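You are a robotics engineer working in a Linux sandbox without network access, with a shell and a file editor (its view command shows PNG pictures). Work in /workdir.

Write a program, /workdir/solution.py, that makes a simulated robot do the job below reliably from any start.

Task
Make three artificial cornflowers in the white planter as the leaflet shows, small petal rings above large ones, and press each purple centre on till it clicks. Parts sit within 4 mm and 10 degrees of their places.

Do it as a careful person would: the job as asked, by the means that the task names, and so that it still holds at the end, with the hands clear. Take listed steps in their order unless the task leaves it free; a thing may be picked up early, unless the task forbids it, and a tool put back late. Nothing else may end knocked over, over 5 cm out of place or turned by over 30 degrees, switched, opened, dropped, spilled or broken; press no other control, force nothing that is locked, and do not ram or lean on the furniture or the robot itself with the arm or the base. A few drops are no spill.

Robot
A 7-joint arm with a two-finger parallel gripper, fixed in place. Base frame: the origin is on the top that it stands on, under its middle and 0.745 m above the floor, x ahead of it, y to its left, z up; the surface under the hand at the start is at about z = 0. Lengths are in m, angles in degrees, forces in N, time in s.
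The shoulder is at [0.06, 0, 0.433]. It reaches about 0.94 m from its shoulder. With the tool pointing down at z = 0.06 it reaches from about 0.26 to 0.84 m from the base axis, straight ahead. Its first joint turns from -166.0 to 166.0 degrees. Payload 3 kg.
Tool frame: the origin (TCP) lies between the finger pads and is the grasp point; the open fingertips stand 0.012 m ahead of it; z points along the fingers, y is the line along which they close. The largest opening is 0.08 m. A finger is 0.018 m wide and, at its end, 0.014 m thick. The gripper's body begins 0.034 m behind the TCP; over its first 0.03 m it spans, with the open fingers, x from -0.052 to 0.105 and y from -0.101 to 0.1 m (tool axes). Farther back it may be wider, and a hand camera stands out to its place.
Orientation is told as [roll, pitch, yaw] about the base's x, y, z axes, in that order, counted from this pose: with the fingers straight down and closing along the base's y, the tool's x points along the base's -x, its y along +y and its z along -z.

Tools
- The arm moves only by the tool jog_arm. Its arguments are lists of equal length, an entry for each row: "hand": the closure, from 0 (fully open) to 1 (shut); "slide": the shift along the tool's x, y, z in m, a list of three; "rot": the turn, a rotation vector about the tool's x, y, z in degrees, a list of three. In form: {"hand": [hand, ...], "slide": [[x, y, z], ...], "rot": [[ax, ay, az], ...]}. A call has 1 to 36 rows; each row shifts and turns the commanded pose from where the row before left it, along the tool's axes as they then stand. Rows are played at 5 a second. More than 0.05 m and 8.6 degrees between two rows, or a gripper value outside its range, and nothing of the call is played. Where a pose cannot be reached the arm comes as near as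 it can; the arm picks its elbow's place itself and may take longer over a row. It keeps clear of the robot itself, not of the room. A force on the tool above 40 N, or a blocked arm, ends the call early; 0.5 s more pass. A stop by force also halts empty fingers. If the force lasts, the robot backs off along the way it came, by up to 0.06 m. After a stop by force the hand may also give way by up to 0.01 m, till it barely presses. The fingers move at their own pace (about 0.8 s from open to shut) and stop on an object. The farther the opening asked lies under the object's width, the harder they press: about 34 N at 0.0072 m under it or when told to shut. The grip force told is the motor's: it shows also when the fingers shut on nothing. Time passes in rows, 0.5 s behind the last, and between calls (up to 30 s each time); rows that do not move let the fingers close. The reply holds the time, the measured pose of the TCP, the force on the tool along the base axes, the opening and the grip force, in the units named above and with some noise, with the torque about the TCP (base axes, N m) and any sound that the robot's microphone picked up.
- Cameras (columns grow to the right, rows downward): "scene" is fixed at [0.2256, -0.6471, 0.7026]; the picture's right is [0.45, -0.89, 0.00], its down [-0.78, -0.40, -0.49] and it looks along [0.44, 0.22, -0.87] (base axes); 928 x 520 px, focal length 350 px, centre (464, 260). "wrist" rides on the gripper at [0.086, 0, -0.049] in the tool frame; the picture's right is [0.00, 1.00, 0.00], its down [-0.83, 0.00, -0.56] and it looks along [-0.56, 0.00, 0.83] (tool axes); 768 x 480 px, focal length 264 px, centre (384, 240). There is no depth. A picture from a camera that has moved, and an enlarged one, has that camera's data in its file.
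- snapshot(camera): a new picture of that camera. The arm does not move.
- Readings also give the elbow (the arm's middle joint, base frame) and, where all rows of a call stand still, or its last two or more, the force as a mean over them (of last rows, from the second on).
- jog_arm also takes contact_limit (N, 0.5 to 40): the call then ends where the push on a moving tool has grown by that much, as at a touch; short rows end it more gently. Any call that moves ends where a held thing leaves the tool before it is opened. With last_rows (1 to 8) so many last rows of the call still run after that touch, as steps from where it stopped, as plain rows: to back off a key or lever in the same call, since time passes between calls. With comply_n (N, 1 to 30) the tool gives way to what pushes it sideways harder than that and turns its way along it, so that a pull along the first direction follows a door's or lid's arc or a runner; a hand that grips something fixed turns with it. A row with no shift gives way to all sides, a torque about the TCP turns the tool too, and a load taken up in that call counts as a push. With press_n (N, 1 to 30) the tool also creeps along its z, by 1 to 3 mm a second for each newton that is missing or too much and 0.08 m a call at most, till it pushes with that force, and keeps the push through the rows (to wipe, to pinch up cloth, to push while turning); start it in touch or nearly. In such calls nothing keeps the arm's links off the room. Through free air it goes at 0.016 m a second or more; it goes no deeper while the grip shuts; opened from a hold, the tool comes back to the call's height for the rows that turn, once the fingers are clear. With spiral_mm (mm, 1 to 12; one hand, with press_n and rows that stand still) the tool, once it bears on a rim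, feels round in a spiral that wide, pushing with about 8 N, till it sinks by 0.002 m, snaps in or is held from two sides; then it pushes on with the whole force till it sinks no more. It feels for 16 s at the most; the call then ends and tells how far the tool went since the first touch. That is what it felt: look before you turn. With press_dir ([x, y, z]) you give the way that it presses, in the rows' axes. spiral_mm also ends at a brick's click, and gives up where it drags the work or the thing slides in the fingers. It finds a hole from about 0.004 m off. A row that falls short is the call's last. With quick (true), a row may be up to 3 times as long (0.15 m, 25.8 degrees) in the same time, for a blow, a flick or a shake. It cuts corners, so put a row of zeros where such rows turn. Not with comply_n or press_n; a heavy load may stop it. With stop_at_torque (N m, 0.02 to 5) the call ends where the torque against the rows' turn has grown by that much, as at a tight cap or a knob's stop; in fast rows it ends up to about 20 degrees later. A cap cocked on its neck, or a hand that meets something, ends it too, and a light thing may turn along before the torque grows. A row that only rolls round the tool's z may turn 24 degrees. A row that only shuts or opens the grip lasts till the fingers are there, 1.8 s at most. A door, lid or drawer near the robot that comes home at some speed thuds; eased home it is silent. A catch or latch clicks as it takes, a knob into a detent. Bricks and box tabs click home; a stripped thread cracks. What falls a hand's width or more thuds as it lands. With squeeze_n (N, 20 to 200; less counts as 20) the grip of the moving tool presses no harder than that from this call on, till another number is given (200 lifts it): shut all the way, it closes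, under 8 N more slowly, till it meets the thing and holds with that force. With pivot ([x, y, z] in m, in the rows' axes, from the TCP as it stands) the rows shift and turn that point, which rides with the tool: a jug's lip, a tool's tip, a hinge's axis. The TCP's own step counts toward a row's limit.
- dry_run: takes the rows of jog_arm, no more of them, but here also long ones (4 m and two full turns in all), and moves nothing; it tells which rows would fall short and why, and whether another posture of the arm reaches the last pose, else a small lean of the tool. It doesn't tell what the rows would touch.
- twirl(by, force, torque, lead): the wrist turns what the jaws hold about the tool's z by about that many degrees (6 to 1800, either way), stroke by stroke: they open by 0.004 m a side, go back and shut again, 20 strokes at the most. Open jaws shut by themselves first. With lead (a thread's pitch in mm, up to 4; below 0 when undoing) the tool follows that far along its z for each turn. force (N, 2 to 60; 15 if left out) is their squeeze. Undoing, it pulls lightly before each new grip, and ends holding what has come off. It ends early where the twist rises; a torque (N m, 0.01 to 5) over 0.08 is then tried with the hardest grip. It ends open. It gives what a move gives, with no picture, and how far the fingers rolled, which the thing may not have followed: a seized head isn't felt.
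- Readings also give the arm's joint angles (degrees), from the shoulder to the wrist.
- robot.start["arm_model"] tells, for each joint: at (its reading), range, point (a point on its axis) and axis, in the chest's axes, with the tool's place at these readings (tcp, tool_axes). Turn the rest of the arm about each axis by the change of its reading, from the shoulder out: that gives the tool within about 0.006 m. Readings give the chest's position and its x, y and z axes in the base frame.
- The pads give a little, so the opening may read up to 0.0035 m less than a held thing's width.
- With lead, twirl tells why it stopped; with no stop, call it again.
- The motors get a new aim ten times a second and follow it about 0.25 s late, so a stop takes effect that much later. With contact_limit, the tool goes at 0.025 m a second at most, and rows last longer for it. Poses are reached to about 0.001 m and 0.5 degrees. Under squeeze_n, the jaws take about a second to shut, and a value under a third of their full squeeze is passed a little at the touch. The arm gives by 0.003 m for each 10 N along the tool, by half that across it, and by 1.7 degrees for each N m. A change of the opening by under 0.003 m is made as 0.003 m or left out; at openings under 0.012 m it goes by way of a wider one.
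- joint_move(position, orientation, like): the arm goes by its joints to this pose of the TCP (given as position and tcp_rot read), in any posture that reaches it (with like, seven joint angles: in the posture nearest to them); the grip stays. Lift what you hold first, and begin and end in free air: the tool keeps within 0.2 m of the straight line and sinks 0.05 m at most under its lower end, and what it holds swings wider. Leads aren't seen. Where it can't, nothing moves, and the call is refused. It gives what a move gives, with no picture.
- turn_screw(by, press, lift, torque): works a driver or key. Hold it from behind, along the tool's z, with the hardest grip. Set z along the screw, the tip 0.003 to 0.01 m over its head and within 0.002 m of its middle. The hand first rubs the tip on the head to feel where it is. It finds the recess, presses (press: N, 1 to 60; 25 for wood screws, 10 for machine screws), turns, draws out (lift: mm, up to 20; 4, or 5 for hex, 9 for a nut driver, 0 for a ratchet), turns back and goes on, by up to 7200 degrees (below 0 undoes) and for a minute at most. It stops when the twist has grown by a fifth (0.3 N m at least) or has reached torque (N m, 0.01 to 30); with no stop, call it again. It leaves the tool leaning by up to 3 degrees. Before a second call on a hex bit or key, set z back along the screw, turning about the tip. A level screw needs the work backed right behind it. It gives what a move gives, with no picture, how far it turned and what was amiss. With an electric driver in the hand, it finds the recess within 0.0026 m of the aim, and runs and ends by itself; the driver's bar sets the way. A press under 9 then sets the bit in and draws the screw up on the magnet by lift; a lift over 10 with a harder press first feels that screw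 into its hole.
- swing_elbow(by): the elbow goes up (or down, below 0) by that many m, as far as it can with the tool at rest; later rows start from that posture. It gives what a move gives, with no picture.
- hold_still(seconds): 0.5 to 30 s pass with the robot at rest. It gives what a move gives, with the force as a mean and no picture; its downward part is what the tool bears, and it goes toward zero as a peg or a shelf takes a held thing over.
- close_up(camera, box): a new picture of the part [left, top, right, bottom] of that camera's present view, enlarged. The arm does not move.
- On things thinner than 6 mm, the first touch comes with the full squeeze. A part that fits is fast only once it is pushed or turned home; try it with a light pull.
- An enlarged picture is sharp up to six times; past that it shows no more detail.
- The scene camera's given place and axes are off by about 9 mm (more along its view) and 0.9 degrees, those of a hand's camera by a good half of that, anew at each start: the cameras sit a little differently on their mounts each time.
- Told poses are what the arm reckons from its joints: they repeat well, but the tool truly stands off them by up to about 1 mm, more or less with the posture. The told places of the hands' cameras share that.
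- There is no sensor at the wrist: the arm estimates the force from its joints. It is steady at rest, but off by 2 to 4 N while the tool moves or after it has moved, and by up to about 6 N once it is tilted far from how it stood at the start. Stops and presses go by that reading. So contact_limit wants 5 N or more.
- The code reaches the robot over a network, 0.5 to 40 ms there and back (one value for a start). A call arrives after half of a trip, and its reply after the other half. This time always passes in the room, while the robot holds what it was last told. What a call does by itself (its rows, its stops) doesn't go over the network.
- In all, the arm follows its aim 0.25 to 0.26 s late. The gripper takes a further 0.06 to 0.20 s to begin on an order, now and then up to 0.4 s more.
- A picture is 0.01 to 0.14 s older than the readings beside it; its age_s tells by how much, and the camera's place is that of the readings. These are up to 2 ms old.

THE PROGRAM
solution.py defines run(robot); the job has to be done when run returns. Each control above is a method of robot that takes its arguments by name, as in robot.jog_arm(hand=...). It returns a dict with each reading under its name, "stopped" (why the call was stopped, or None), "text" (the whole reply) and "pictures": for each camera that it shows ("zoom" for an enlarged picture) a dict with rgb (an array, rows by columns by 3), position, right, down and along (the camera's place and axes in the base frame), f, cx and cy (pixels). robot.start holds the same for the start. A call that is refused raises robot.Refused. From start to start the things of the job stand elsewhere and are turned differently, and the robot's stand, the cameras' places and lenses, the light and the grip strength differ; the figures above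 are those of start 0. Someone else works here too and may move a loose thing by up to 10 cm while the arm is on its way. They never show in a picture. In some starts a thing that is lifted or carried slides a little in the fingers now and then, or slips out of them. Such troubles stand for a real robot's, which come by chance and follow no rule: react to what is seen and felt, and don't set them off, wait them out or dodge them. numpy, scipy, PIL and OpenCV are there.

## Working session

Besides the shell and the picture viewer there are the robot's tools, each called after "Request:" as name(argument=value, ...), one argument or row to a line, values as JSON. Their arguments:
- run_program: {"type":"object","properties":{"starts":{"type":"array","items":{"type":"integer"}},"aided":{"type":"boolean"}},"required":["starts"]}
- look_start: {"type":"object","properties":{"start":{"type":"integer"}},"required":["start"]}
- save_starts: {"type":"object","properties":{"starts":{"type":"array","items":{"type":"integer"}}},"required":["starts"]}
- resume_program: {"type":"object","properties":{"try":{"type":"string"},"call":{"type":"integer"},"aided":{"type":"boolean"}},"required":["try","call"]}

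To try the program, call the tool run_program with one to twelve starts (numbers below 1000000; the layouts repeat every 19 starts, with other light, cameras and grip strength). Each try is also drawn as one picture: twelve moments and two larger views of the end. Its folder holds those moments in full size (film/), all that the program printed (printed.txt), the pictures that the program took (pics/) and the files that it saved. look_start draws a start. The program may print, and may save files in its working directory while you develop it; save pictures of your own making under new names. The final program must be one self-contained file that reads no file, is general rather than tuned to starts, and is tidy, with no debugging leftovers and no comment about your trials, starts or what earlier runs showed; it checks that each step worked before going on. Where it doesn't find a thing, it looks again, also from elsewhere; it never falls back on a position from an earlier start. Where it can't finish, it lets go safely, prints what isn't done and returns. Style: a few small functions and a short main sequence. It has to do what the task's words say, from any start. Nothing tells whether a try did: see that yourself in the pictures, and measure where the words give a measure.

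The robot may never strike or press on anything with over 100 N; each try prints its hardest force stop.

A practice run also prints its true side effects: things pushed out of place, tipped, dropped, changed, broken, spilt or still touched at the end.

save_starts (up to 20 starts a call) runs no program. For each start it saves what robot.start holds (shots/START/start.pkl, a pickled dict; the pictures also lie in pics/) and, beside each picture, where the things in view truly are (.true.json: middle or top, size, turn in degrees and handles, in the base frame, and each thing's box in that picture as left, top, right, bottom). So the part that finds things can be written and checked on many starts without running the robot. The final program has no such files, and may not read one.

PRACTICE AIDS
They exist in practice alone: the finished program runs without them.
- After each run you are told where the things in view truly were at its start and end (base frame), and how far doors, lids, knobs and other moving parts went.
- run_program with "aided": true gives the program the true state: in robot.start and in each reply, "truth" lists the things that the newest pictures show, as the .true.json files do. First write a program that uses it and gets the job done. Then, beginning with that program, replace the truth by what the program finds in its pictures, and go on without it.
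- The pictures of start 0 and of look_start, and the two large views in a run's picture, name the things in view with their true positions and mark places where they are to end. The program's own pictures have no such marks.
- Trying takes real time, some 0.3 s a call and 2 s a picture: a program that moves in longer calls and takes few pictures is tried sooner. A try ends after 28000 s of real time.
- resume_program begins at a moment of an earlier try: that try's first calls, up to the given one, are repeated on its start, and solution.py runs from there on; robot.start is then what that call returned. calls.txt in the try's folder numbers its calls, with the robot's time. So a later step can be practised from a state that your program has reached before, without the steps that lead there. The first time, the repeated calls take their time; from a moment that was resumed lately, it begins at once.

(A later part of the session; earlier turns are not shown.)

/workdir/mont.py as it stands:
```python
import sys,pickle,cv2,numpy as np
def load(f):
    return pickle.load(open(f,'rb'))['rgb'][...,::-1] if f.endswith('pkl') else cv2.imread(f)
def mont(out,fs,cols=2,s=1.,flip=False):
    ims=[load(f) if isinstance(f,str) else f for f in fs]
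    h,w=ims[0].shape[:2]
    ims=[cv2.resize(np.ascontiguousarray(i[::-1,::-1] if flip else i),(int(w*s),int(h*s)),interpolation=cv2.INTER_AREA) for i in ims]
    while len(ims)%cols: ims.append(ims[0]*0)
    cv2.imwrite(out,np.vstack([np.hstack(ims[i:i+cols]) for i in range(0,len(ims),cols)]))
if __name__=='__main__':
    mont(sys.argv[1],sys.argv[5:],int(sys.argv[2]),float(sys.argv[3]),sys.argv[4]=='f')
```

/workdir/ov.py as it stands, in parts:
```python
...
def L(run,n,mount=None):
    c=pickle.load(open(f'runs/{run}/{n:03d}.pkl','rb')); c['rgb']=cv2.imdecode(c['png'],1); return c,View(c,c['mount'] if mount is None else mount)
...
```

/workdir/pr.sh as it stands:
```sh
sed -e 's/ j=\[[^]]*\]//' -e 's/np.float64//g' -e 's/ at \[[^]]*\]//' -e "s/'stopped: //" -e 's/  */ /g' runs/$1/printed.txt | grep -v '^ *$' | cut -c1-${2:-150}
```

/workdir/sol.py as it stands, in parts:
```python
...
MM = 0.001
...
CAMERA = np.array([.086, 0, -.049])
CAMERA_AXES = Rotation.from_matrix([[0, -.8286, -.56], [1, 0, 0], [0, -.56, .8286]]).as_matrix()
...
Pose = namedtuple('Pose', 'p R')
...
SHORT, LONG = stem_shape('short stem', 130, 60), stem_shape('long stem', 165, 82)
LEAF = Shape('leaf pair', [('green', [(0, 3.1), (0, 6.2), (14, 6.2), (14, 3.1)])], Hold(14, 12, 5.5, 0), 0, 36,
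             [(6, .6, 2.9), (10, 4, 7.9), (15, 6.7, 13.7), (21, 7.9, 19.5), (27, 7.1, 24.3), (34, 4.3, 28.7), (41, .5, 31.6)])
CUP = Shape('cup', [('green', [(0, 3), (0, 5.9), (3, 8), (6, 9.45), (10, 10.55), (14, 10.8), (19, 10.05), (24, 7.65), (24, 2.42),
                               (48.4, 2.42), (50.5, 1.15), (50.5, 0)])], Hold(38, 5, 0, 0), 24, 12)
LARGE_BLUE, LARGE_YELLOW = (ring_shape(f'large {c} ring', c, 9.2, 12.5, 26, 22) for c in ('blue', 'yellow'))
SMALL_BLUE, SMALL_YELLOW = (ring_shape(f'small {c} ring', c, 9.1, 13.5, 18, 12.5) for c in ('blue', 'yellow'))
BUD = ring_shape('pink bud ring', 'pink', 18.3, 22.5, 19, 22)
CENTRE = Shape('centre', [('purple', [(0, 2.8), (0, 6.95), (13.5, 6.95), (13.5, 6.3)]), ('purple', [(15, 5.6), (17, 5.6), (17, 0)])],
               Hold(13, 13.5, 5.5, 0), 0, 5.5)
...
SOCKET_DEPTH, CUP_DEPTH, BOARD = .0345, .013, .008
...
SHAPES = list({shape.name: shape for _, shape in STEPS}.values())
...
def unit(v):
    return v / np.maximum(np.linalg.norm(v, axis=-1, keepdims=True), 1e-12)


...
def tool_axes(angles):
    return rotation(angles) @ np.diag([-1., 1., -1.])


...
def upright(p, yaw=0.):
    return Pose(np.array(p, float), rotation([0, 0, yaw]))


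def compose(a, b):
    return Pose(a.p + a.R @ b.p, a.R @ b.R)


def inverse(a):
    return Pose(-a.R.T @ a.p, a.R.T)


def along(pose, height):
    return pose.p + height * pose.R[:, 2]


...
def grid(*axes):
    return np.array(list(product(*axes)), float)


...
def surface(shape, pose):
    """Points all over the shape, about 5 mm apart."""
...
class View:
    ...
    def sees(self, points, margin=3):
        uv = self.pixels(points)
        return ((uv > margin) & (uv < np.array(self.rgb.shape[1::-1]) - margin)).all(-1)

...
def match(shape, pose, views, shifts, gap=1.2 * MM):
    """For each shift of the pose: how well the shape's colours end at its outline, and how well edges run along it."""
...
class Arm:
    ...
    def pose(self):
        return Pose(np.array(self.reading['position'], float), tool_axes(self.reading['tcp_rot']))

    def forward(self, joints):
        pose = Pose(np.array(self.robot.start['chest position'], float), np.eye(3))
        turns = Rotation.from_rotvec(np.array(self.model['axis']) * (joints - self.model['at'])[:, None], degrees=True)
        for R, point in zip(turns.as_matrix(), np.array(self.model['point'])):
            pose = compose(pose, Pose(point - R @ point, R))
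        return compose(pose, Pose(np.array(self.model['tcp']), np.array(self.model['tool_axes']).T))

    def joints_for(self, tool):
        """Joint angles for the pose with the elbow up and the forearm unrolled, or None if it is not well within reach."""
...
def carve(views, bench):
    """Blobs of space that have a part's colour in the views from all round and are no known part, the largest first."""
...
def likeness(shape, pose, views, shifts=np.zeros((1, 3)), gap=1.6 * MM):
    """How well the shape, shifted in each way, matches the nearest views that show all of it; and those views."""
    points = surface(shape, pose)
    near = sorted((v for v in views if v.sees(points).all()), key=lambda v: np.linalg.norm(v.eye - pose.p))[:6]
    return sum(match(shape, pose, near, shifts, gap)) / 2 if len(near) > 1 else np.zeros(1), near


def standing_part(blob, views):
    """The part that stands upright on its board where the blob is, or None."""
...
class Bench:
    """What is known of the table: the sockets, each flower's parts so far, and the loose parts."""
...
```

```bash
cd /workdir; cat > tr.sh <<'E'
bash pr.sh $1 ${2:-150} | grep -v -E "planter|^ fit|^ got|^ put|heard: snap|row [0-9]*: F'\]" | awk '/^==/{h=$0;next}{if(h){print h;h=""}print}' | sed -e 's/ true .*//' -e 's/Adding the .* to flower [0-9]: / X /' -e 's/ \[[0-9, ]*\] mid/ mid/'
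E
for s in 44 45 46; do echo "### $s"; bash tr.sh 021_start$s 170 | head -${N:-44}; done
```

```text
### 44
 survey 16s 17 missing [] []
== 0 short stem t=219.7
 DEV drop at t=248.9 p=[0.2081, -0.3461, 0.1639] r=[1.6, -34.5, 86.0] w=0.0053 
 X dev drop.
 lying 12s short stem 494 mid=[ 0.2511 -0.287 0.0114] tilt=99 s=0.81
 survey 30s 15 missing [] [('short stem', [0.213, -0.339, 0.022])]
 X there is no room for the hand.
 lying 12s short stem 488 mid=[ 0.2512 -0.287 0.0115] tilt=99 s=0.82
 survey 29s 15 missing [] [('short stem', [0.213, -0.339, 0.022])]
 X there is no room for the hand.
 lying 10s short stem 492 mid=[ 0.2513 -0.2869 0.0115] tilt=99 s=0.83
 survey 30s 15 missing [] [('short stem', [0.213, -0.339, 0.022])]
 X there is no room for the hand.
 lying 9s short stem 488 mid=[ 0.2512 -0.2869 0.0116] tilt=99 s=0.83
 survey 23s 15 missing [] [('short stem', [0.213, -0.339, 0.022])]
 X there is no room for the hand.
Not done: Adding the short stem to flower 1, and what depends on it.
== 1 cup t=746.1
 DEV drop at t=776.7 p=[0.2499, -0.3983, 0.0879] r=[0.2, -0.2, -25.4] w=0.005 
 X dev drop.
 lying 11s short stem 506 mid=[ 0.2507 -0.2877 0.0125] tilt=90 s=0.82
 lying 17s cup 490 mid=[ 0.3146 -0.4295 0.0079] tilt=98 s=0.89
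 survey 51s 13 missing [] [('short stem', [0.212, -0.34, 0.013]), ('cup', [0.292, -0.44, 0.012])]
 grab [ 0.305 -0.434 0.015] [ 0.25 0.43 -0.87] 0.038
 set down t=964.8 p=[0.3679, -0.4993, 0.0448] r=[0.4, -29.9, -0.3] w=0.054 
 X the cup lay awkwardly and had to be moved.
 lying 10s short stem 510 mid=[ 0.2508 -0.2878 0.0126] tilt=90 s=0.84
 lying 20s cup 436 mid=[ 0.3888 -0.5048 0.0077] tilt=98 s=0.86
 survey 53s 13 missing [] [('short stem', [0.212, -0.34, 0.013]), ('cup', [0.366, -0.494, 0.011])]
 ! t=1172.6 p=[0.4377, -0.3171, 0.2082] r=[-179.0, 82.9, 155.2] w=0.0169 ['out of reach, approached as far as the arm can: row 4 (row 4: the arm is stretched; short by 0.
== 1 large yellow ring t=1251.2
 DEV drop at t=1278.5 p=[0.6509, -0.2473, 0.0843] r=[0.2, -0.5, 64.1] w=0.0549 
 X dev drop.
 lying 10s short stem 502 mid=[ 0.2507 -0.2876 0.012 ] tilt=90 s=0.81
 survey 27s 11 missing [] [('short stem', [0.212, -0.34, 0.012])]
== 2 centre t=1660.6
 DEV drop at t=1697.0 p=[0.6252, -0.3729, 0.0845] r=[0.0, 0.0, -0.3] w=0.0132 
 X dev drop.
 lying 11s short stem 520 mid=[ 0.2506 -0.2875 0.0124] tilt=91 s=0.82
 survey 28s 7 missing [] [('short stem', [0.212, -0.34, 0.013])]
mem 376
### 45
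 survey 17s 17 missing [] []
== 0 cup t=502.6
 DEV drop at t=532.9 p=[0.227, -0.4082, 0.0773] r=[-0.1, -0.5, -12.1] w=0.0049 
 X dev drop.
 survey 8s 11 missing [] []
== 2 pink bud ring t=923.6
 DEV drop at t=958.1 p=[0.6459, -0.349, 0.1431] r=[-0.1, -0.8, 15.2] w=0.0397 
 ! t=959.4 p=[0.6461, -0.3493, 0.1434] r=[-0.1, -0.8, 15.2] w=0.0647 ['heard: thud']
 X dev drop.
 lying 11s pink bud ring 380 mid=[ 0.6712 -0.3701 0.0187] tilt=56 s=0.61
 survey 27s 6 missing [] [('pink bud ring', [0.666, -0.362, 0.012])]
== 0 small blue ring t=1124.3
 X the small blue ring did not go on.
 X the small blue ring did not go on.
 ! t=1227.5 p=[0.3687, -0.3402, 0.3218] r=[0.2, -4.8, -0.8] w=0.0215 ['heard: thud', the held thing left the tool']
 X the small blue ring slipped out of the fingers.
 lying 12s small blue ring 616 mid=[ 0.3951 -0.3216 0.0458] tilt=36 s=0.27
 survey 26s 4 missing ['small blue ring'] []
 X no small blue ring is to be seen.
 lying 12s small blue ring 620 mid=[ 0.395 -0.3227 0.0485] tilt=34 s=0.28
 survey 29s 4 missing ['small blue ring'] []
 X no small blue ring is to be seen.
Not done: Adding the small blue ring to flower 1, and what depends on it.
== 1 small yellow ring t=1420.1
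 DEV drop at t=1456.1 p=[0.7271, -0.3371, 0.0681] r=[0.0, -8.3, -27.9] w=0.0386 
 X dev drop.
 lying 11s small blue ring 625 mid=[ 0.3952 -0.3219 0.0472] tilt=34 s=0.27
 lying 8s small yellow ring 325 mid=[ 0.721 -0.342 0.0166] tilt=43 s=0.73
 survey 42s 4 missing ['small blue ring'] [('small yellow ring', [0.724, -0.338, 0.012])]
== 1 centre t=1653.2
 DEV drop at t=1686.9 p=[0.6318, -0.4357, 0.0837] r=[0.2, -0.6, 0.3] w=0.0133 
 X dev drop.
 lying 13s small blue ring 624 mid=[ 0.4039 -0.3261 0.0443] tilt=43 s=0.28
 survey 30s 3 missing ['small blue ring'] []
 X the centre does not click.
 lying 13s small blue ring 628 mid=[ 0.4032 -0.327 0.0491] tilt=33 s=0.27
 survey 36s 2 missing ['small blue ring', 'centre'] []
 X the centre did not go on.
 X the centre did not go on.
 X the centre did not go on.
Not done: Adding the centre to flower 2, and what depends on it.
 set down t=2145.7 p=[0.3739, -0.5005, 0.0456] r=[0.0, -15.4, 0.2] w=0.0342 
== 2 centre t=2145.7
mem 384
### 46
 survey 17s 17 missing [] []
== 2 short stem t=150.1
 DEV drop at t=177.9 p=[0.2093, -0.2711, 0.1626] r=[-0.7, -35.3, 106.7] w=0.0053 
 X dev drop.
 lying 8s short stem 1290 mid=[ 0.1607 -0.3246 0.0173] tilt=85 s=0.70
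 lying 8s leaf pair 323 mid=[ 0.1792 -0.3193 0.0226] tilt=43 s=0.74
 survey 39s 16 missing [] [('short stem', [0.202, -0.275, 0.012]), ('leaf pair', [0.189, -0.315, 0.011])]
 X there is no room for the hand.
 lying 8s short stem 1297 mid=[ 0.1605 -0.3248 0.017 ] tilt=86 s=0.71
 lying 8s leaf pair 308 mid=[ 0.179 -0.3193 0.0228] tilt=43 s=0.76
 survey 41s 16 missing [] [('short stem', [0.202, -0.275, 0.012]), ('leaf pair', [0.189, -0.315, 0.011])]
 X there is no room for the hand.
 lying 8s short stem 1279 mid=[ 0.1604 -0.3248 0.0171] tilt=86 s=0.70
 lying 6s leaf pair 316 mid=[ 0.1792 -0.3193 0.0229] tilt=43 s=0.76
 survey 40s 16 missing [] [('short stem', [0.202, -0.275, 0.012]), ('leaf pair', [0.189, -0.315, 0.011])]
 X there is no room for the hand.
 lying 7s short stem 1304 mid=[ 0.1606 -0.3247 0.0172] tilt=85 s=0.70
 lying 7s leaf pair 319 mid=[ 0.1792 -0.3192 0.0226] tilt=43 s=0.75
 survey 34s 16 missing [] [('short stem', [0.202, -0.275, 0.012]), ('leaf pair', [0.189, -0.315, 0.011])]
 X there is no room for the hand.
Not done: Adding the short stem to flower 3, and what depends on it.
== 0 short stem t=644.3
 X there is no room for the hand.
 lying 8s short stem 1269 mid=[ 0.1606 -0.3248 0.0172] tilt=86 s=0.67
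 lying 5s leaf pair 307 mid=[ 0.1791 -0.3193 0.0227] tilt=43 s=0.75
 survey 38s 16 missing [] [('short stem', [0.202, -0.275, 0.012]), ('leaf pair', [0.189, -0.315, 0.011])]
 X there is no room for the hand.
 lying 8s short stem 1319 mid=[ 0.1605 -0.3247 0.017 ] tilt=86 s=0.69
 lying 7s leaf pair 323 mid=[ 0.1791 -0.3192 0.0224] tilt=43 s=0.75
 survey 37s 16 missing [] [('short stem', [0.202, -0.275, 0.012]), ('leaf pair', [0.189, -0.315, 0.011])]
 grab [ 0.166 -0.314 0.024] [ 0.25 0.07 -0.97] 0.033
 X a pose is out of reach.
 X a pose is out of reach.
 X a pose is out of reach.
Not done: Adding the short stem to flower 1, and what depends on it.
mem 382
Traceback (most recent call last):
 File "solution.py", line 1244, in run
 try: _run(robot)
 ~~~~^^^^^^^
 File "solution.py", line 1268, in _run
```

```bash
cd /workdir; for s in 47 49; do echo "### $s"; bash tr.sh 021_start$s 170 | awk '!s[substr($0,1,45)]++ || /^ X|survey/' | head -42; done; echo "### 48";  bash tr.sh 021_start48 170 | grep -v lying | head -36
```

```text
### 47
 survey 18s 17 missing [] []
== 2 short stem t=150.6
 DEV drop at t=182.6 p=[0.3031, -0.2861, 0.1871] r=[-0.3, -34.8, 124.1] w=0.0053 
 X dev drop.
 lying 15s short stem 332 mid=[ 0.352 -0.2272 0.0051] tilt=90 s=0.82
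 survey 32s 16 missing [] [('short stem', [0.287, -0.225, 0.005])]
 X there is no room for the hand.
 lying 14s short stem 332 mid=[ 0.352 -0.2271 0.005 ] tilt=90 s=0.81
 survey 33s 16 missing [] [('short stem', [0.287, -0.224, 0.005])]
 X there is no room for the hand.
 lying 17s short stem 332 mid=[ 0.352 -0.2272 0.0051] tilt=90 s=0.82
 survey 36s 16 missing [] [('short stem', [0.287, -0.225, 0.005])]
 X there is no room for the hand.
 lying 11s short stem 332 mid=[ 0.352 -0.2271 0.0051] tilt=90 s=0.81
 survey 26s 16 missing [] [('short stem', [0.287, -0.224, 0.005])]
 X there is no room for the hand.
Not done: Adding the short stem to flower 3, and what depends on it.
== 0 short stem t=572.5
 X there is no room for the hand.
 lying 15s short stem 335 mid=[ 0.352 -0.2272 0.005 ] tilt=90 s=0.80
 survey 30s 16 missing [] [('short stem', [0.287, -0.225, 0.005])]
 X there is no room for the hand.
 lying 10s short stem 345 mid=[ 0.352 -0.2272 0.0051] tilt=90 s=0.82
 survey 27s 16 missing [] [('short stem', [0.287, -0.225, 0.005])]
 X there is no room for the hand.
 lying 14s short stem 335 mid=[ 0.352 -0.2272 0.005 ] tilt=90 s=0.81
 survey 32s 16 missing [] [('short stem', [0.287, -0.224, 0.005])]
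 X there is no room for the hand.
 lying 11s short stem 331 mid=[ 0.352 -0.2272 0.0051] tilt=90 s=0.82
 survey 27s 16 missing [] [('short stem', [0.287, -0.225, 0.005])]
 X there is no room for the hand.
Not done: Adding the short stem to flower 1, and what depends on it.
== 1 centre t=1213.9
mem 368
### 49
 survey 17s 17 missing [] []
== 0 short stem t=223.7
 ! t=259.1 p=[0.2862, -0.4201, 0.1656] r=[0.7, -34.5, 77.9] w=0.0 ['stopped in row 29: the held thing left the tool']
 X the short stem slipped out of the fingers.
 lying 17s short stem 334 mid=[ 0.337 -0.4067 0.0069] tilt=91 s=0.80
 survey 35s 15 missing [] [('short stem', [0.272, -0.411, 0.008])]
 grab [ 0.317 -0.409 0.017] [ 0.25 0.43 -0.87] 0.047
 ! t=389.0 p=[0.3167, -0.4123, 0.0232] r=[-0.5, -29.9, 60.2] w=0.0 ['stopped in row 1: the force on the tool passed its limit at 51 N (the readings are from after the sto
 X the short stem slipped out of the fingers.
 lying 17s short stem 289 mid=[ 0.3301 -0.4038 0.0068] tilt=91 s=0.75
 survey 37s 15 missing [] [('short stem', [0.276, -0.441, 0.007])]
 grab [ 0.317 -0.415 0.017] [ 0.25 0.43 -0.87] 0.027
 ! t=516.6 p=[0.3148, -0.42, 0.0253] r=[0.1, 30.2, -120.1] w=0.0 ['stopped in row 3: the held thing left the tool']
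 X the short stem slipped out of the fingers.
 lying 14s short stem 279 mid=[ 0.3323 -0.4079 0.0064] tilt=90 s=0.76
 survey 28s 15 missing [] [('short stem', [0.281, -0.448, 0.007])]
 grab [ 0.32 -0.42 0.017] [ 0.25 0.43 -0.87] 0.026
 ! t=638.9 p=[0.3173, -0.424, 0.0246] r=[0.3, 30.2, -119.9] w=0.0 ['stopped in row 3: the held thing left the tool']
 X the short stem slipped out of the fingers.
 lying 15s short stem 272 mid=[ 0.335 -0.4126 0.007 ] tilt=91 s=0.76
 survey 33s 15 missing [] [('short stem', [0.288, -0.457, 0.008])]
 grab [ 0.324 -0.426 0.018] [ 0.25 0.43 -0.87] 0.025
 set down t=787.3 p=[0.3671, -0.5002, 0.0407] r=[0.2, 30.3, 179.8] w=0.0607 
 X the short stem lay awkwardly and had to be moved.
Not done: Adding the short stem to flower 1, and what depends on it.
== 2 pink bud ring t=1125.9
 DEV drop at t=1160.5 p=[0.6665, -0.3526, 0.0747] r=[0.0, -0.4, 15.5] w=0.0396 
 X dev drop.
 lying 14s short stem 350 mid=[ 0.3993 -0.4874 0.0069] tilt=90 s=0.82
 lying 10s pink bud ring 476 mid=[ 0.6755 -0.3656 0.0206] tilt=56 s=0.62
 survey 46s 10 missing [] [('short stem', [0.335, -0.479, 0.007]), ('pink bud ring', [0.67, -0.358, 0.014])]
== 1 small yellow ring t=1369.2
 DEV drop at t=1406.7 p=[0.6897, -0.3373, 0.1046] r=[0.2, -8.2, -29.9] w=0.0385 
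 X dev drop.
 lying 15s short stem 350 mid=[ 0.3992 -0.4874 0.0069] tilt=90 s=0.82
 survey 31s 9 missing [] [('short stem', [0.335, -0.479, 0.007])]
== 1 centre t=1575.4
 DEV drop at t=1611.9 p=[0.5741, -0.4073, 0.1786] r=[0.2, -0.4, 7.2] w=0.0132 
 ! t=1613.2 p=[0.574, -0.4074, 0.1775] r=[0.2, -0.4, 7.2] w=0.0383 ['heard: thud, thud, thud, thud']
 X dev drop.
 lying 15s short stem 346 mid=[ 0.3992 -0.4872 0.0069] tilt=90 s=0.82
 survey 36s 7 missing ['centre'] [('short stem', [0.335, -0.478, 0.007])]
### 48
 survey 115s 15 missing ['short stem', 'centre'] [('pink bud ring', [0.707, -0.359, 0.023]), ('small yellow ring', [0.782, -0.339, 0.015])]
== 1 long stem t=274.4
 DEV drop at t=307.2 p=[0.2228, -0.2352, 0.1809] r=[-2.2, -35.1, 124.0] w=0.0054 
 X dev drop.
 survey 171s 16 missing ['centre'] [('long stem', [0.226, -0.249, 0.018]), ('short stem', [0.202, -0.387, 0.01]), ('leaf pair', [0.196, -0.297, 0.01]), ('leaf pair', [0.1
 X there is no room for the hand.
 survey 161s 16 missing ['centre'] [('long stem', [0.226, -0.249, 0.017]), ('short stem', [0.202, -0.386, 0.01]), ('leaf pair', [0.196, -0.297, 0.01]), ('leaf pair', [0.7
 X there is no room for the hand.
 survey 159s 16 missing ['centre'] [('long stem', [0.226, -0.249, 0.017]), ('leaf pair', [0.196, -0.297, 0.01]), ('leaf pair', [0.767, -0.251, 0.001]), ('pink bud ring', 
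 X there is no room for the hand.
 survey 150s 16 missing ['centre'] [('long stem', [0.226, -0.249, 0.017]), ('short stem', [0.202, -0.387, 0.01]), ('leaf pair', [0.196, -0.296, 0.01]), ('pink bud ring', 
 X there is no room for the hand.
Not done: Adding the long stem to flower 2, and what depends on it.
== 2 short stem t=1775.1
 grab [ 0.209 -0.338 0.022] [ 0.13 0.22 -0.97] 0.026
 ! t=1803.0 p=[0.2062, -0.3432, 0.0448] r=[0.2, 14.8, -119.8] w=0.0 ['stopped in row 8: the held thing left the tool']
 X the short stem slipped out of the fingers.
 survey 169s 16 missing ['centre'] [('long stem', [0.239, -0.256, 0.016]), ('short stem', [0.231, -0.276, 0.015]), ('leaf pair', [0.203, -0.3, 0.01]), ('leaf pair', [0.20
 X there is no room for the hand.
 survey 163s 16 missing ['centre'] [('long stem', [0.239, -0.256, 0.016]), ('short stem', [0.185, -0.385, 0.009]), ('leaf pair', [0.203, -0.299, 0.01]), ('leaf pair', [0.
 grab [ 0.203 -0.339 0.022] [ 0.13 0.22 -0.97] 0.022
 set down t=2604.3 p=[0.3862, -0.4999, 0.0411] r=[0.0, 15.0, 0.1] w=0.0405 
 X the short stem lay awkwardly and had to be moved.
 survey 189s 14 missing ['long stem', 'short stem', 'centre'] [('leaf pair', [0.198, -0.306, 0.012]), ('pink bud ring', [0.705, -0.358, 0.042])]
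== 0 short stem t=3132.2
 X no short stem is to be seen.
 survey 139s 14 missing ['long stem', 'centre'] [('leaf pair', [0.198, -0.306, 0.012]), ('pink bud ring', [0.706, -0.358, 0.042])]
== 0 leaf pair t=3546.8
 X the leaf pair does not come off.
 X the leaf pair did not go on.
 X the leaf pair is not in its place.
 survey 160s 13 missing ['long stem', 'centre'] [('leaf pair', [0.767, -0.251, 0.001]), ('pink bud ring', [0.707, -0.359, 0.042]), ('small yellow ring', [0.782, -0.339, 0
 grab [ 0.766 -0.251 0.013] [ 0. 0. -1.] 0.066
 X the fingers met something.
 survey 170s 14 missing ['centre'] [('long stem', [0.287, -0.502, 0.002]), ('small yellow ring', [0.786, -0.339, 0.007])]
 X the leaf pair is not in its place.
```

```bash
cd /workdir; bash pr.sh 021_start48 170 | head -14; python3 - <<'E'
from ov import *
r='021_start48'
ims=[cv2.resize(L(r,n)[0]['rgb'][...,::-1],(480,300)) for n in (9,10,11,12,13,16)]
mont('v/a.png',ims,3)
E
```

```text
 planter [[0.3393, -0.2784, 0.0532], [0.4198, -0.3242, 0.0528], [0.4999, -0.3702, 0.0532]] [-0.0052 -0.0034 0.0111 -0.006 -0.0015 0.0113]
 lying 17s short stem 21 [27, 28, 29, 30, 31, 32] mid=[ 0.6843 -0.374 0.0725] tilt=26 s=0.21 true [([0.141, -0.223, 0.073], 0), ([0.066, -0.222, 0.073], 0)]
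 lying 13s short stem 18 [33, 34, 35, 36, 37] mid=[ 0.7885 -0.2641 0.0613] tilt=26 s=0.23 true [([0.141, -0.223, 0.073], 0), ([0.066, -0.222, 0.073], 0)]
 lying 12s large blue ring 1563 [38, 39, 40, 41, 42] mid=[ 0.7662 -0.2507 0.0124] tilt=1 s=0.68 true [([0.766, -0.252, 0.015], 0)]
 lying 11s pink bud ring 612 [43, 44, 45, 46, 47] mid=[ 0.704 -0.3617 0.0336] tilt=22 s=0.37 true [([0.705, -0.36, 0.02], 0)]
 lying 7s small yellow ring 424 [48, 49, 50] mid=[ 0.783 -0.3397 0.0082] tilt=170 s=0.58 true [([0.781, -0.34, 0.016], 0)]
 survey 115s 15 missing ['short stem', 'centre'] [('pink bud ring', [0.707, -0.359, 0.023]), ('small yellow ring', [0.782, -0.339, 0.015])]
== 1 long stem t=274.4
 fit long stem [52, 53] d=[ 1.5 -0.6 -0.7] tilt=2.1 s=0.67 c=0.68
 got 1s t=305.3 p=[0.2134, -0.2289, 0.175] r=[-2.3, -34.8, 123.5] w=0.0054 
 DEV drop at t=307.2 p=[0.2228, -0.2352, 0.1809] r=[-2.2, -35.1, 124.0] w=0.0054 
Adding the long stem to flower 2: dev drop.
 planter [[0.3393, -0.2784, 0.0532], [0.4198, -0.3242, 0.0528], [0.4999, -0.3702, 0.0532]] [-0.0052 -0.0034 0.0111 -0.006 -0.0015 0.0113]
 fit stem tip [56, 57] d=[9.3 3.4 1.6] tilt=0.1 s=0.05 c=0.00
```

View /workdir/v/a.png

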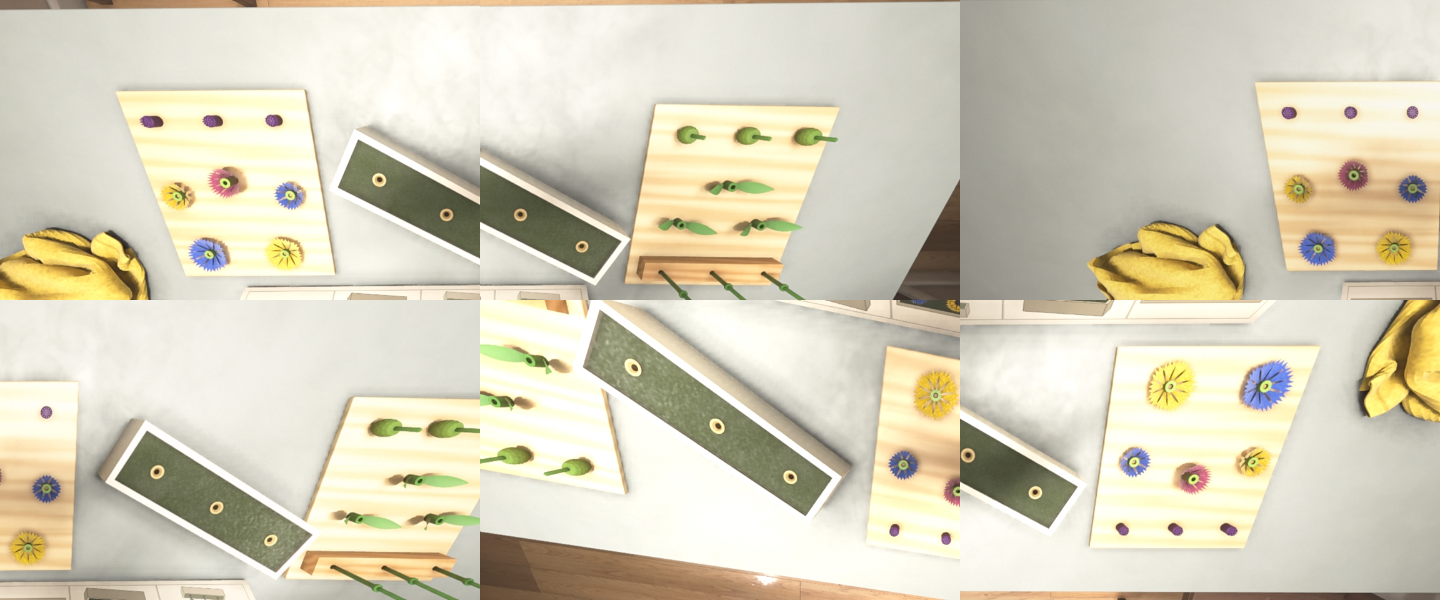

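```bash
cd /workdir; cat > t23.py <<'E'
from ov import *
import sys
r=sys.argv[1]; n0=int(sys.argv[2]); C=[L(r,n) for n in range(n0,n0+18)]; V=[c[1] for c in C]
b=Bench(); line=[l for l in open(f'runs/{r}/printed.txt') if 'planter' in l][0]; b.sockets=np.array(eval(line[line.index('[['):line.index(']]')+2]))
T={tuple(t['centre']):t['name'] for c in C for t in c[0]['truth'] or []}
B=carve(V,b)
for bl in B:
    m=np.median(bl.points,0); t=min(T,key=lambda p:np.linalg.norm((p-m)[:2])) if T else None
    p=standing_part(bl,V)
    print(bl.colour,len(bl.points),m.round(3),t and (T[t],((m-t)*1000).round()), p and (p.shape.name,round(likeness(*p,V)[0][0],2)))
E
python3 t23.py 021_start48 9
```

```text
yellow 1756 [ 0.863 -0.251  0.086] ('large blue petal ring', array([97.,  1., 71.])) None
blue 1563 [ 0.77  -0.257  0.02 ] ('large blue petal ring', array([ 4., -5.,  5.])) None
yellow 1546 [ 0.659 -0.254  0.02 ] ('large yellow petal ring', array([ 3., -2.,  5.])) ('large yellow ring', np.float64(0.4))
green 827 [ 0.077 -0.29   0.02 ] ('leaf pair', array([-6.,  2., -4.])) ('leaf pair', np.float64(0.39))
green 675 [ 0.185 -0.293  0.017] ('leaf pair', array([-10.,   2.,  -7.])) ('leaf pair', np.float64(0.6))
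green 645 [ 0.122 -0.347  0.02 ] ('leaf pair', array([-16.,   1.,  -4.])) ('leaf pair', np.float64(0.51))
pink 612 [ 0.713 -0.359  0.026] ('pink bud ring', array([8., 1., 6.])) None
yellow 424 [ 0.788 -0.344  0.02 ] ('small yellow petal ring', array([ 7., -4.,  4.])) None
green 338 [ 0.062 -0.413  0.02 ] ('flower cup', array([  1.,  -2., -13.])) ('cup', np.float64(0.57))
green 293 [ 0.212 -0.416  0.023] ('flower cup', array([  1.,  -1., -10.])) ('cup', np.float64(0.61))
green 265 [ 0.137 -0.413  0.02 ] ('flower cup', array([  1.,   0., -13.])) ('cup', np.float64(0.49))
green 248 [ 0.068 -0.221  0.101] ('short flower stem', array([ 2.,  1., 28.])) ('short stem', np.float64(0.54))
green 177 [ 0.143 -0.221  0.101] ('short flower stem', array([ 2.,  2., 28.])) None
green 175 [ 0.215 -0.227  0.119] ('long flower stem', array([ 2.,  0., 28.])) ('long stem', np.float64(0.49))
blue 133 [ 0.641 -0.338  0.014] ('small blue petal ring', array([12.,  2., -2.])) ('small blue ring', np.float64(0.42))
purple 82 [ 0.785 -0.437  0.017] ('small yellow petal ring', array([  4., -97.,   1.])) None
purple 74 [ 0.632 -0.437  0.02 ] ('flower centre', array([ 2., -2.,  3.])) ('centre', np.float64(0.56))
purple 73 [ 0.71  -0.437  0.017] ('pink bud ring', array([  5., -77.,  -3.])) ('centre', np.float64(0.41))
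blue 23 [ 0.62  -0.335  0.023] ('small blue petal ring', array([-9.,  5.,  7.])) ('small blue ring', np.float64(0.42))
green 21 [ 0.707 -0.362  0.023] ('pink bud ring', array([ 2., -2.,  3.])) None
green 18 [ 0.632 -0.341  0.011] ('small blue petal ring', array([ 3., -1., -5.])) None
green 18 [ 0.77  -0.254  0.014] ('large blue petal ring', array([ 4., -2., -1.])) None
```

```bash
cd /workdir; cat > t24.py <<'E'
from ov import *
import sys
S={s.name:s for s in SHAPES}
NM={'flower cup':CUP,'leaf pair':LEAF,'flower centre':CENTRE,'large blue petal ring':LARGE_BLUE,'small blue petal ring':SMALL_BLUE,'large yellow petal ring':LARGE_YELLOW,'small yellow petal ring':SMALL_YELLOW,'pink bud ring':BUD,'short flower stem':SHORT,'long flower stem':LONG}
r=sys.argv[1]; n0=int(sys.argv[2]); C=[L(r,n) for n in range(n0,n0+18)]
T={tuple(t['centre']):t for c in C for t in c[0]['truth'] or [] if t['name'] in NM}
obs=[]
for i,(c,v) in enumerate(C):
    row=[]
    for p,t in T.items():
        sh=NM[t['name']]; pose=upright([p[0],p[1],BOARD],t['yaw'])
        if sh in (SHORT,LONG,LEAF) or not v.sees(surface(sh,pose)).all(): continue
        a,b=np.linalg.svd((pose.p-v.eye)[None])[2][1:]; G=grid(*[np.arange(-12,12.1,.75)]*2)@np.array([a,b])*MM
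        s=sum(match(sh,pose,[v],G,2*MM))/2; d=G[s.argmax()]; mid=along(pose,.012)
        if s.max()>.4: obs.append((v,mid,unit(mid+d-v.eye)@v.axes)); row.append(f"{np.linalg.norm(d)*1000:.0f}/{s.max():.2f}")
    if len(sys.argv)>3: print(i,*row)
def miss(x):
    R=Rotation.from_rotvec(x[3:6]).as_matrix()
    return np.concatenate([np.cross(v.axes@R@unit(d*[1+x[6],1+x[6],1]),p-v.eye-v.axes@x[:3]) for v,p,d in obs])/MM
print(r,'n',len(obs),'mount',C[0][0]['mount'].round(4),'rms',np.sqrt(np.mean(miss(np.zeros(7))**2)*3).round(2))
for m in (0,1):
    s=least_squares(lambda x:np.r_[miss(x),x[6]*1e5*(1-m)],np.zeros(7),x_scale=MM,loss='soft_l1'); print('   corr',s.x.round(4),'rms',np.sqrt(np.mean(miss(s.x)**2)*3).round(2))
E
python3 t24.py 021_start48 9 v; for s in 44 45 47 49; do python3 t24.py 021_start$s 9; done; python3 t24.py 017_start31 9
```

```text
0 3/0.60 3/0.67 3/0.47 4/0.53 3/0.58 2/0.76
1 2/0.69 1/0.72 2/0.80
2 1/0.72 2/0.74 2/0.68 2/0.75 2/0.78 1/0.97
3 2/0.75 2/0.69 4/0.66 1/0.97
4 4/0.78 4/0.75 9/0.64 4/0.74
5 4/0.76 4/0.76 4/0.70 4/0.70
6 6/0.68 5/0.70 4/0.76
7 5/0.65 4/0.74 4/0.58 5/0.59 4/0.53 3/0.72
8 3/0.79 2/0.70 3/0.73
9 7/0.59 6/0.55 8/0.58 6/0.62 5/0.58
10 6/0.53 4/0.60 5/0.53 5/0.56 5/0.60 5/0.62
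11 0/0.79 1/0.77 1/0.72
12 5/0.45 4/0.45 2/0.76
13 2/0.82 2/0.78 2/0.76
14 7/0.47 2/0.67 7/0.43 3/0.71
15 2/0.69
16 3/0.76 3/0.72 3/0.74
17 3/0.75
021_start48 n 68 mount [-0.0052 -0.0034  0.0111 -0.006  -0.0015  0.0113] rms 4.05
   corr [ 0.0037 -0.0015  0.0028 -0.0035 -0.0065 -0.0113  0.    ] rms 2.63
   corr [ 0.0036  0.0023  0.0163  0.0067 -0.0061 -0.0116  0.0344] rms 2.59
021_start44 n 71 mount [ 0.0057  0.0002 -0.0063  0.0019  0.0116  0.0019] rms 1.3
   corr [ 0.0001 -0.0016 -0.0003 -0.0042 -0.0011 -0.0021  0.    ] rms 0.95
   corr [ 0.0001 -0.0009  0.0025 -0.0025 -0.0012 -0.0021  0.0065] rms 0.94
021_start45 n 69 mount [-0.0014  0.0014  0.0122  0.0013  0.0057  0.0041] rms 2.21
   corr [ 0.0023 -0.0001  0.0013  0.0009 -0.0024 -0.0002  0.    ] rms 2.1
   corr [ 0.0023  0.0027  0.0113  0.0082 -0.0024 -0.0003  0.0253] rms 2.07
021_start47 n 66 mount [ 0.0041  0.     -0.0005 -0.0026 -0.0001  0.0101] rms 1.09
   corr [-0.0008 -0.0023 -0.0007 -0.0058  0.0021 -0.0017  0.    ] rms 0.85
   corr [-0.0008 -0.0018  0.0011 -0.0047  0.0021 -0.0017  0.0045] rms 0.84
021_start49 n 71 mount [-0.0035  0.0041  0.0089  0.0007 -0.008  -0.0036] rms 1.27
   corr [-0.0001 -0.0017 -0.0009 -0.0026  0.0003 -0.0002  0.    ] rms 0.92
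   corr [-0.0002 -0.0012  0.0011 -0.0012  0.0005 -0.0003  0.005 ] rms 0.92
017_start31 n 68 mount [0.0072 0.0002 0.0084 0.0007 0.0064 0.0007] rms 1.57
   corr [ 0.0006 -0.0013 -0.0011 -0.0015 -0.0018  0.0018 -0.    ] rms 0.83
   corr [ 0.0007 -0.0026 -0.0055 -0.0047 -0.0019  0.0019 -0.0104] rms 0.82
```

```bash
cd /workdir; cat >> t24.py <<'E'
def miss2(x):
    R=Rotation.from_rotvec(x[3:6]).as_matrix(); out=[]
    for v,p,d in obs:
        u=d[:2]/d[2]; r2=u@u; u=u*(1+x[6]+x[7]*r2)
        out.append(np.cross(v.axes@R@unit(np.r_[u,1]),p-v.eye-v.axes@x[:3]))
    return np.concatenate(out)/MM
s=least_squares(miss2,np.zeros(8),x_scale=MM,loss='soft_l1'); print('   dist',s.x.round(4),'rms',np.sqrt(np.mean(miss2(s.x)**2)*3).round(2), 'f',C[0][0]['f'],{k:v for k,v in C[0][0].items() if k not in('png','rgb','truth','mount','position','right','down','along','p','e','w','t')})
E
python3 t24.py 021_start48 9; python3 t24.py 021_start45 9;  python3 t24.py 021_start44 9; ls runs/021_start48/pics | head -3
```

```text
021_start48 n 68 mount [-0.0052 -0.0034  0.0111 -0.006  -0.0015  0.0113] rms 4.05
   corr [ 0.0037 -0.0015  0.0028 -0.0035 -0.0065 -0.0113  0.    ] rms 2.63
   corr [ 0.0036  0.0023  0.0163  0.0067 -0.0061 -0.0116  0.0344] rms 2.59
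   dist [ 0.0036  0.0022  0.0162  0.0065 -0.0061 -0.0116  0.0338  0.0002] rms 2.59 f 487.7 {'f': 487.7, 'cx': 708.9, 'cy': 369.2, 'age_s': 0.076}
021_start45 n 69 mount [-0.0014  0.0014  0.0122  0.0013  0.0057  0.0041] rms 2.21
   corr [ 0.0023 -0.0001  0.0013  0.0009 -0.0024 -0.0002  0.    ] rms 2.1
   corr [ 0.0023  0.0027  0.0113  0.0082 -0.0024 -0.0003  0.0253] rms 2.07
   dist [ 0.0022  0.0024  0.0109  0.0076 -0.0023 -0.0003  0.0238  0.0005] rms 2.07 f 487.7 {'f': 487.7, 'cx': 708.9, 'cy': 369.2, 'age_s': 0.027}
021_start44 n 71 mount [ 0.0057  0.0002 -0.0063  0.0019  0.0116  0.0019] rms 1.3
   corr [ 0.0001 -0.0016 -0.0003 -0.0042 -0.0011 -0.0021  0.    ] rms 0.95
   corr [ 0.0001 -0.0009  0.0025 -0.0025 -0.0012 -0.0021  0.0065] rms 0.94
   dist [ 0.0001 -0.0015  0.0017 -0.0038 -0.0011 -0.0021  0.0041  0.0009] rms 0.94 f 487.7 {'f': 487.7, 'cx': 708.9, 'cy': 369.2, 'age_s': 0.049}
000_scene.json
000_scene.png
000_wrist.json
```

```bash
cd /workdir; cat >> t24.py <<'E'
for st in range(9):
    O=[o for o in obs if o[0] in (C[2*st][1],C[2*st+1][1])]
    if len(O)<4: continue
    def m3(x):
        R=Rotation.from_rotvec(x[3:6]).as_matrix()
        return np.r_[np.concatenate([np.cross(v.axes@R@d,p-v.eye-v.axes@x[:3]) for v,p,d in O])/MM,x[:3]/.01]
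    s=least_squares(m3,np.zeros(6),x_scale=MM,loss='soft_l1'); c0,c1=C[2*st][0],C[2*st+1][0]
    tool=Pose(np.array(c0['p']),tool_axes(c0['e'])); ax=np.array([c0[k] for k in('right','down','along')]).T
    print(st,len(O),(s.x*1000).round(1),np.sqrt(np.mean(m3(s.x)[:-3]**2)*3).round(2),'age',c0['age_s'],c1['age_s'],'cam',((tool.R.T@(c0['position']-tool.p)-CAMERA)*1000).round(1),(Rotation.from_matrix((tool.R@CAMERA_AXES).T@ax).as_rotvec()*1000).round(1))
E
python3 t24.py 021_start48 9 | tail -n +5; python3 t24.py 021_start45 9 | tail -n +5;  python3 t24.py 021_start47 9 | tail -n +5
```

```text
0 9 [ 0.3 -2.6 -0.5 -8.1  2.7 -6.5] 0.58 age 0.076 0.093 cam [0.2 0.6 0.5] [-2.7 -0.3 -0.6]
1 10 [-0.4  1.2  0.1  5.5  4.5 -4.1] 0.51 age 0.067 0.093 cam [0.4 0.8 0.5] [-2.6 -0.5  0.6]
2 8 [  2.    0.2   0.3  -4.1 -11.3 -11.9] 0.47 age 0.088 0.071 cam [-0.4 -0.7  0.6] [-3.2  0.1 -0.4]
3 9 [  1.5   0.7   0.6   0.2  -8.5 -11.1] 0.47 age 0.078 0.072 cam [-0.3 -0.7  0.5] [-4.3  0.   0.2]
4 8 [  0.8  -1.2  -0.3   0.3  -6.2 -10.2] 0.45 age 0.092 0.065 cam [-0.4 -0.8  0.3] [-3.4 -0.4 -0.1]
5 9 [ 1.  -1.3 -0.3 -7.6  0.6 -7.8] 0.47 age 0.07 0.096 cam [0.3 0.9 0.5] [-2.  -0.3 -0.5]
6 6 [  1.8  -3.   -1.6 -13.4   0.7  -5.6] 0.46 age 0.07 0.097 cam [0.2 0.9 0.2] [-2.2  1.1 -0.5]
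7 5 [ 1.1 -0.7 -0.5 -8.  -0.9 -8.4] 0.4 age 0.091 0.084 cam [0.  0.8 0.4] [-1.3 -0.2 -0.5]
8 4 [ 0.2  0.1 -0.3 -6.2  4.1  2.5] 0.01 age 0.084 0.078 cam [0.6 0.8 0.1] [-2.1 -0.6 -0.5]
0 9 [ 1.1 -2.7 -0.6 -8.5  2.4  2.6] 0.55 age 0.027 0.054 cam [ 0.2 -1.3  0.7] [-1.5 -1.1  0.5]
1 11 [ 0.3 -0.2  0.8 -0.1  3.3  3.4] 0.64 age 0.039 0.032 cam [ 0.5 -1.1  0.6] [-2.1 -0.8 -0.9]
2 8 [ 0.9 -2.4  0.5 -2.2 -5.7  0.6] 0.49 age 0.044 0.037 cam [-0.3  1.1  0.6] [-4.3  0.6  0.5]
3 9 [-1.8  1.9 -0.5  7.8 -1.1  1.8] 0.38 age 0.046 0.029 cam [-0.6  1.2  0.7] [-3.9  1.8 -0. ]
4 9 [-3.4 -0.6 -0.2  2.6  2.2  2.1] 0.52 age 0.052 0.035 cam [-0.6  1.1  0.7] [-4.1  1.  -0.5]
5 9 [ 1.4 -0.  -0.5 -2.6  1.   1.8] 0.54 age 0.051 0.044 cam [ 0.3 -1.   0.6] [-1.5 -1.  -1.3]
6 6 [  2.2  -2.6  -1.4 -10.1  -1.5   1.6] 0.37 age 0.051 0.044 cam [ 0.6 -0.8  1. ] [-2.3 -0.9 -0.5]
7 5 [ 2.7 -1.6 -0.5 -6.5 -0.7  3. ] 0.3 age 0.03 0.023 cam [ 0.4 -1.3  0.6] [-2.2 -1.1 -0.6]
0 9 [-2.4 -2.9 -0.5 -8.3  4.1 -0.6] 0.46 age 0.05 0.023 cam [0.2 0.9 0.5] [-3.8 -1.1 -0.1]
1 10 [-3.  -2.4  0.5 -6.5  5.1  1. ] 0.49 age 0.021 0.038 cam [0.2 1.  0.4] [-2.5 -2.   0.1]
2 8 [ 2.1 -3.4 -0.4 -7.2 -1.9 -2.2] 0.52 age 0.027 0.043 cam [-0.2 -0.8  0.4] [-3.6  0.8 -0.5]
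3 9 [ 1.8  2.3 -0.4  5.6 -1.5 -3.5] 0.59 age 0.048 0.022 cam [-0.6 -0.8  0.5] [-1.7  0.6  1.9]
4 9 [ 0.3 -1.1 -0.3 -2.4  1.5 -1.5] 0.45 age 0.039 0.046 cam [-0.2 -0.9  0.4] [-3.   1.4  1. ]
5 8 [ 0.1 -1.4  0.4 -3.4 -0.3 -2.3] 0.5 age 0.038 0.044 cam [0.2 0.8 0.4] [-3.3 -0.5 -0.2]
6 5 [-1.  -0.5  0.1 -0.6  1.8 -1.3] 0.12 age 0.044 0.028 cam [0.2 0.6 0.5] [-2.7 -1.4 -1. ]
7 4 [-0.5 -0.8  1.5 -0.3  0.3 -1.7] 0.18 age 0.032 0.049 cam [0.1 0.8 0.3] [-3.1 -1.2 -0.5]
8 4 [-0.3 -1.1  1.9 -0.7 -1.7  0.6] 0.15 age 0.036 0.042 cam [0.4 0.8 0.7] [-4.  -1.3 -0.4]
```

```bash
cd /workdir; cat > t25.py <<'E'
import sys; sys.argv=sys.argv[:3]
exec(open('t24.py').read().split('def miss(x)')[0])
class R0: start=pickle.load(open('shots/0/start.pkl','rb'))
arm=Arm(R0); Q={id(v):arm.joints_for(Pose(np.array(c['p']),tool_axes(c['e']))) for c,v in C}; F={k:arm.forward(q) for k,q in Q.items()}
def m(x,mode):
    R=Rotation.from_rotvec(x[3:6]).as_matrix(); out=[]; D={}
    for k,q in Q.items():
        if mode=='world': D[k]=Pose(x[6:9],Rotation.from_rotvec(x[9:12]).as_matrix())
        elif mode=='shift': D[k]=Pose(x[6:9],np.eye(3))
        else: D[k]=compose(arm.forward(q+np.degrees(x[6:13])),inverse(F[k]))
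    for v,p,d in obs:
        c=compose(D[id(v)],Pose(v.eye+v.axes@x[:3],v.axes@R)); out.append(np.cross(c.R@d,p-c.p))
    return np.r_[np.concatenate(out)/MM,x[6:]/.02]
for mode in ('shift','world','joints'):
    s=least_squares(m,np.zeros(13),x_scale=MM,loss='soft_l1',args=(mode,)); print(r,mode,(s.x*1000).round(1),np.sqrt(np.mean(m(s.x,mode)[:-7]**2)*3).round(2))
E
for s in 48 45 47; do python3 t25.py 021_start$s 9; done
```

```text
021_start48 shift [  1.6  -1.6   3.7  -1.6  -4.  -10.6  -2.5  -0.1   3.3   0.    0.    0.
   0. ] 1.51
021_start48 world [  1.1  -1.3  -2.4  -6.7  -1.4 -15.8   0.4   3.2  -1.   -0.2   3.4  -7.4
   0. ] 1.0
021_start48 joints [ 2.2 -0.   0.5 -0.6 -6.1 -5.8  7.  -4.4 -6.3  4.  -5.4  1.1  0.2] 0.7
021_start45 shift [ 0.2  0.5  0.3  2.5 -0.6  1.5 -2.1  0.9  0.6  0.   0.   0.   0. ] 0.7
021_start45 world [ 0.1  0.5 -0.8  1.5  0.1  0.4 -1.5  1.7  1.6  4.4  1.1 -1.6  0. ] 0.64
021_start45 joints [ 0.7 -0.2 -2.6 -1.7 -1.7  2.3 -5.3  1.4  4.1  3.1 -0.4 -1.5 -1.8] 0.77
021_start47 shift [-0.3 -1.9 -1.4 -5.6  1.3 -1.3  0.7  0.4 -1.   0.   0.   0.   0. ] 0.59
021_start47 world [-0.2 -2.2 -1.4 -6.4  1.1 -0.9  0.6  0.2  0.9  2.5  1.9  0.5  0. ] 0.56
021_start47 joints [-0.2 -1.7 -0.  -4.   0.4  1.1  2.9 -0.4 -0.9 -0.5 -0.9  0.5 -0.4] 0.59
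```

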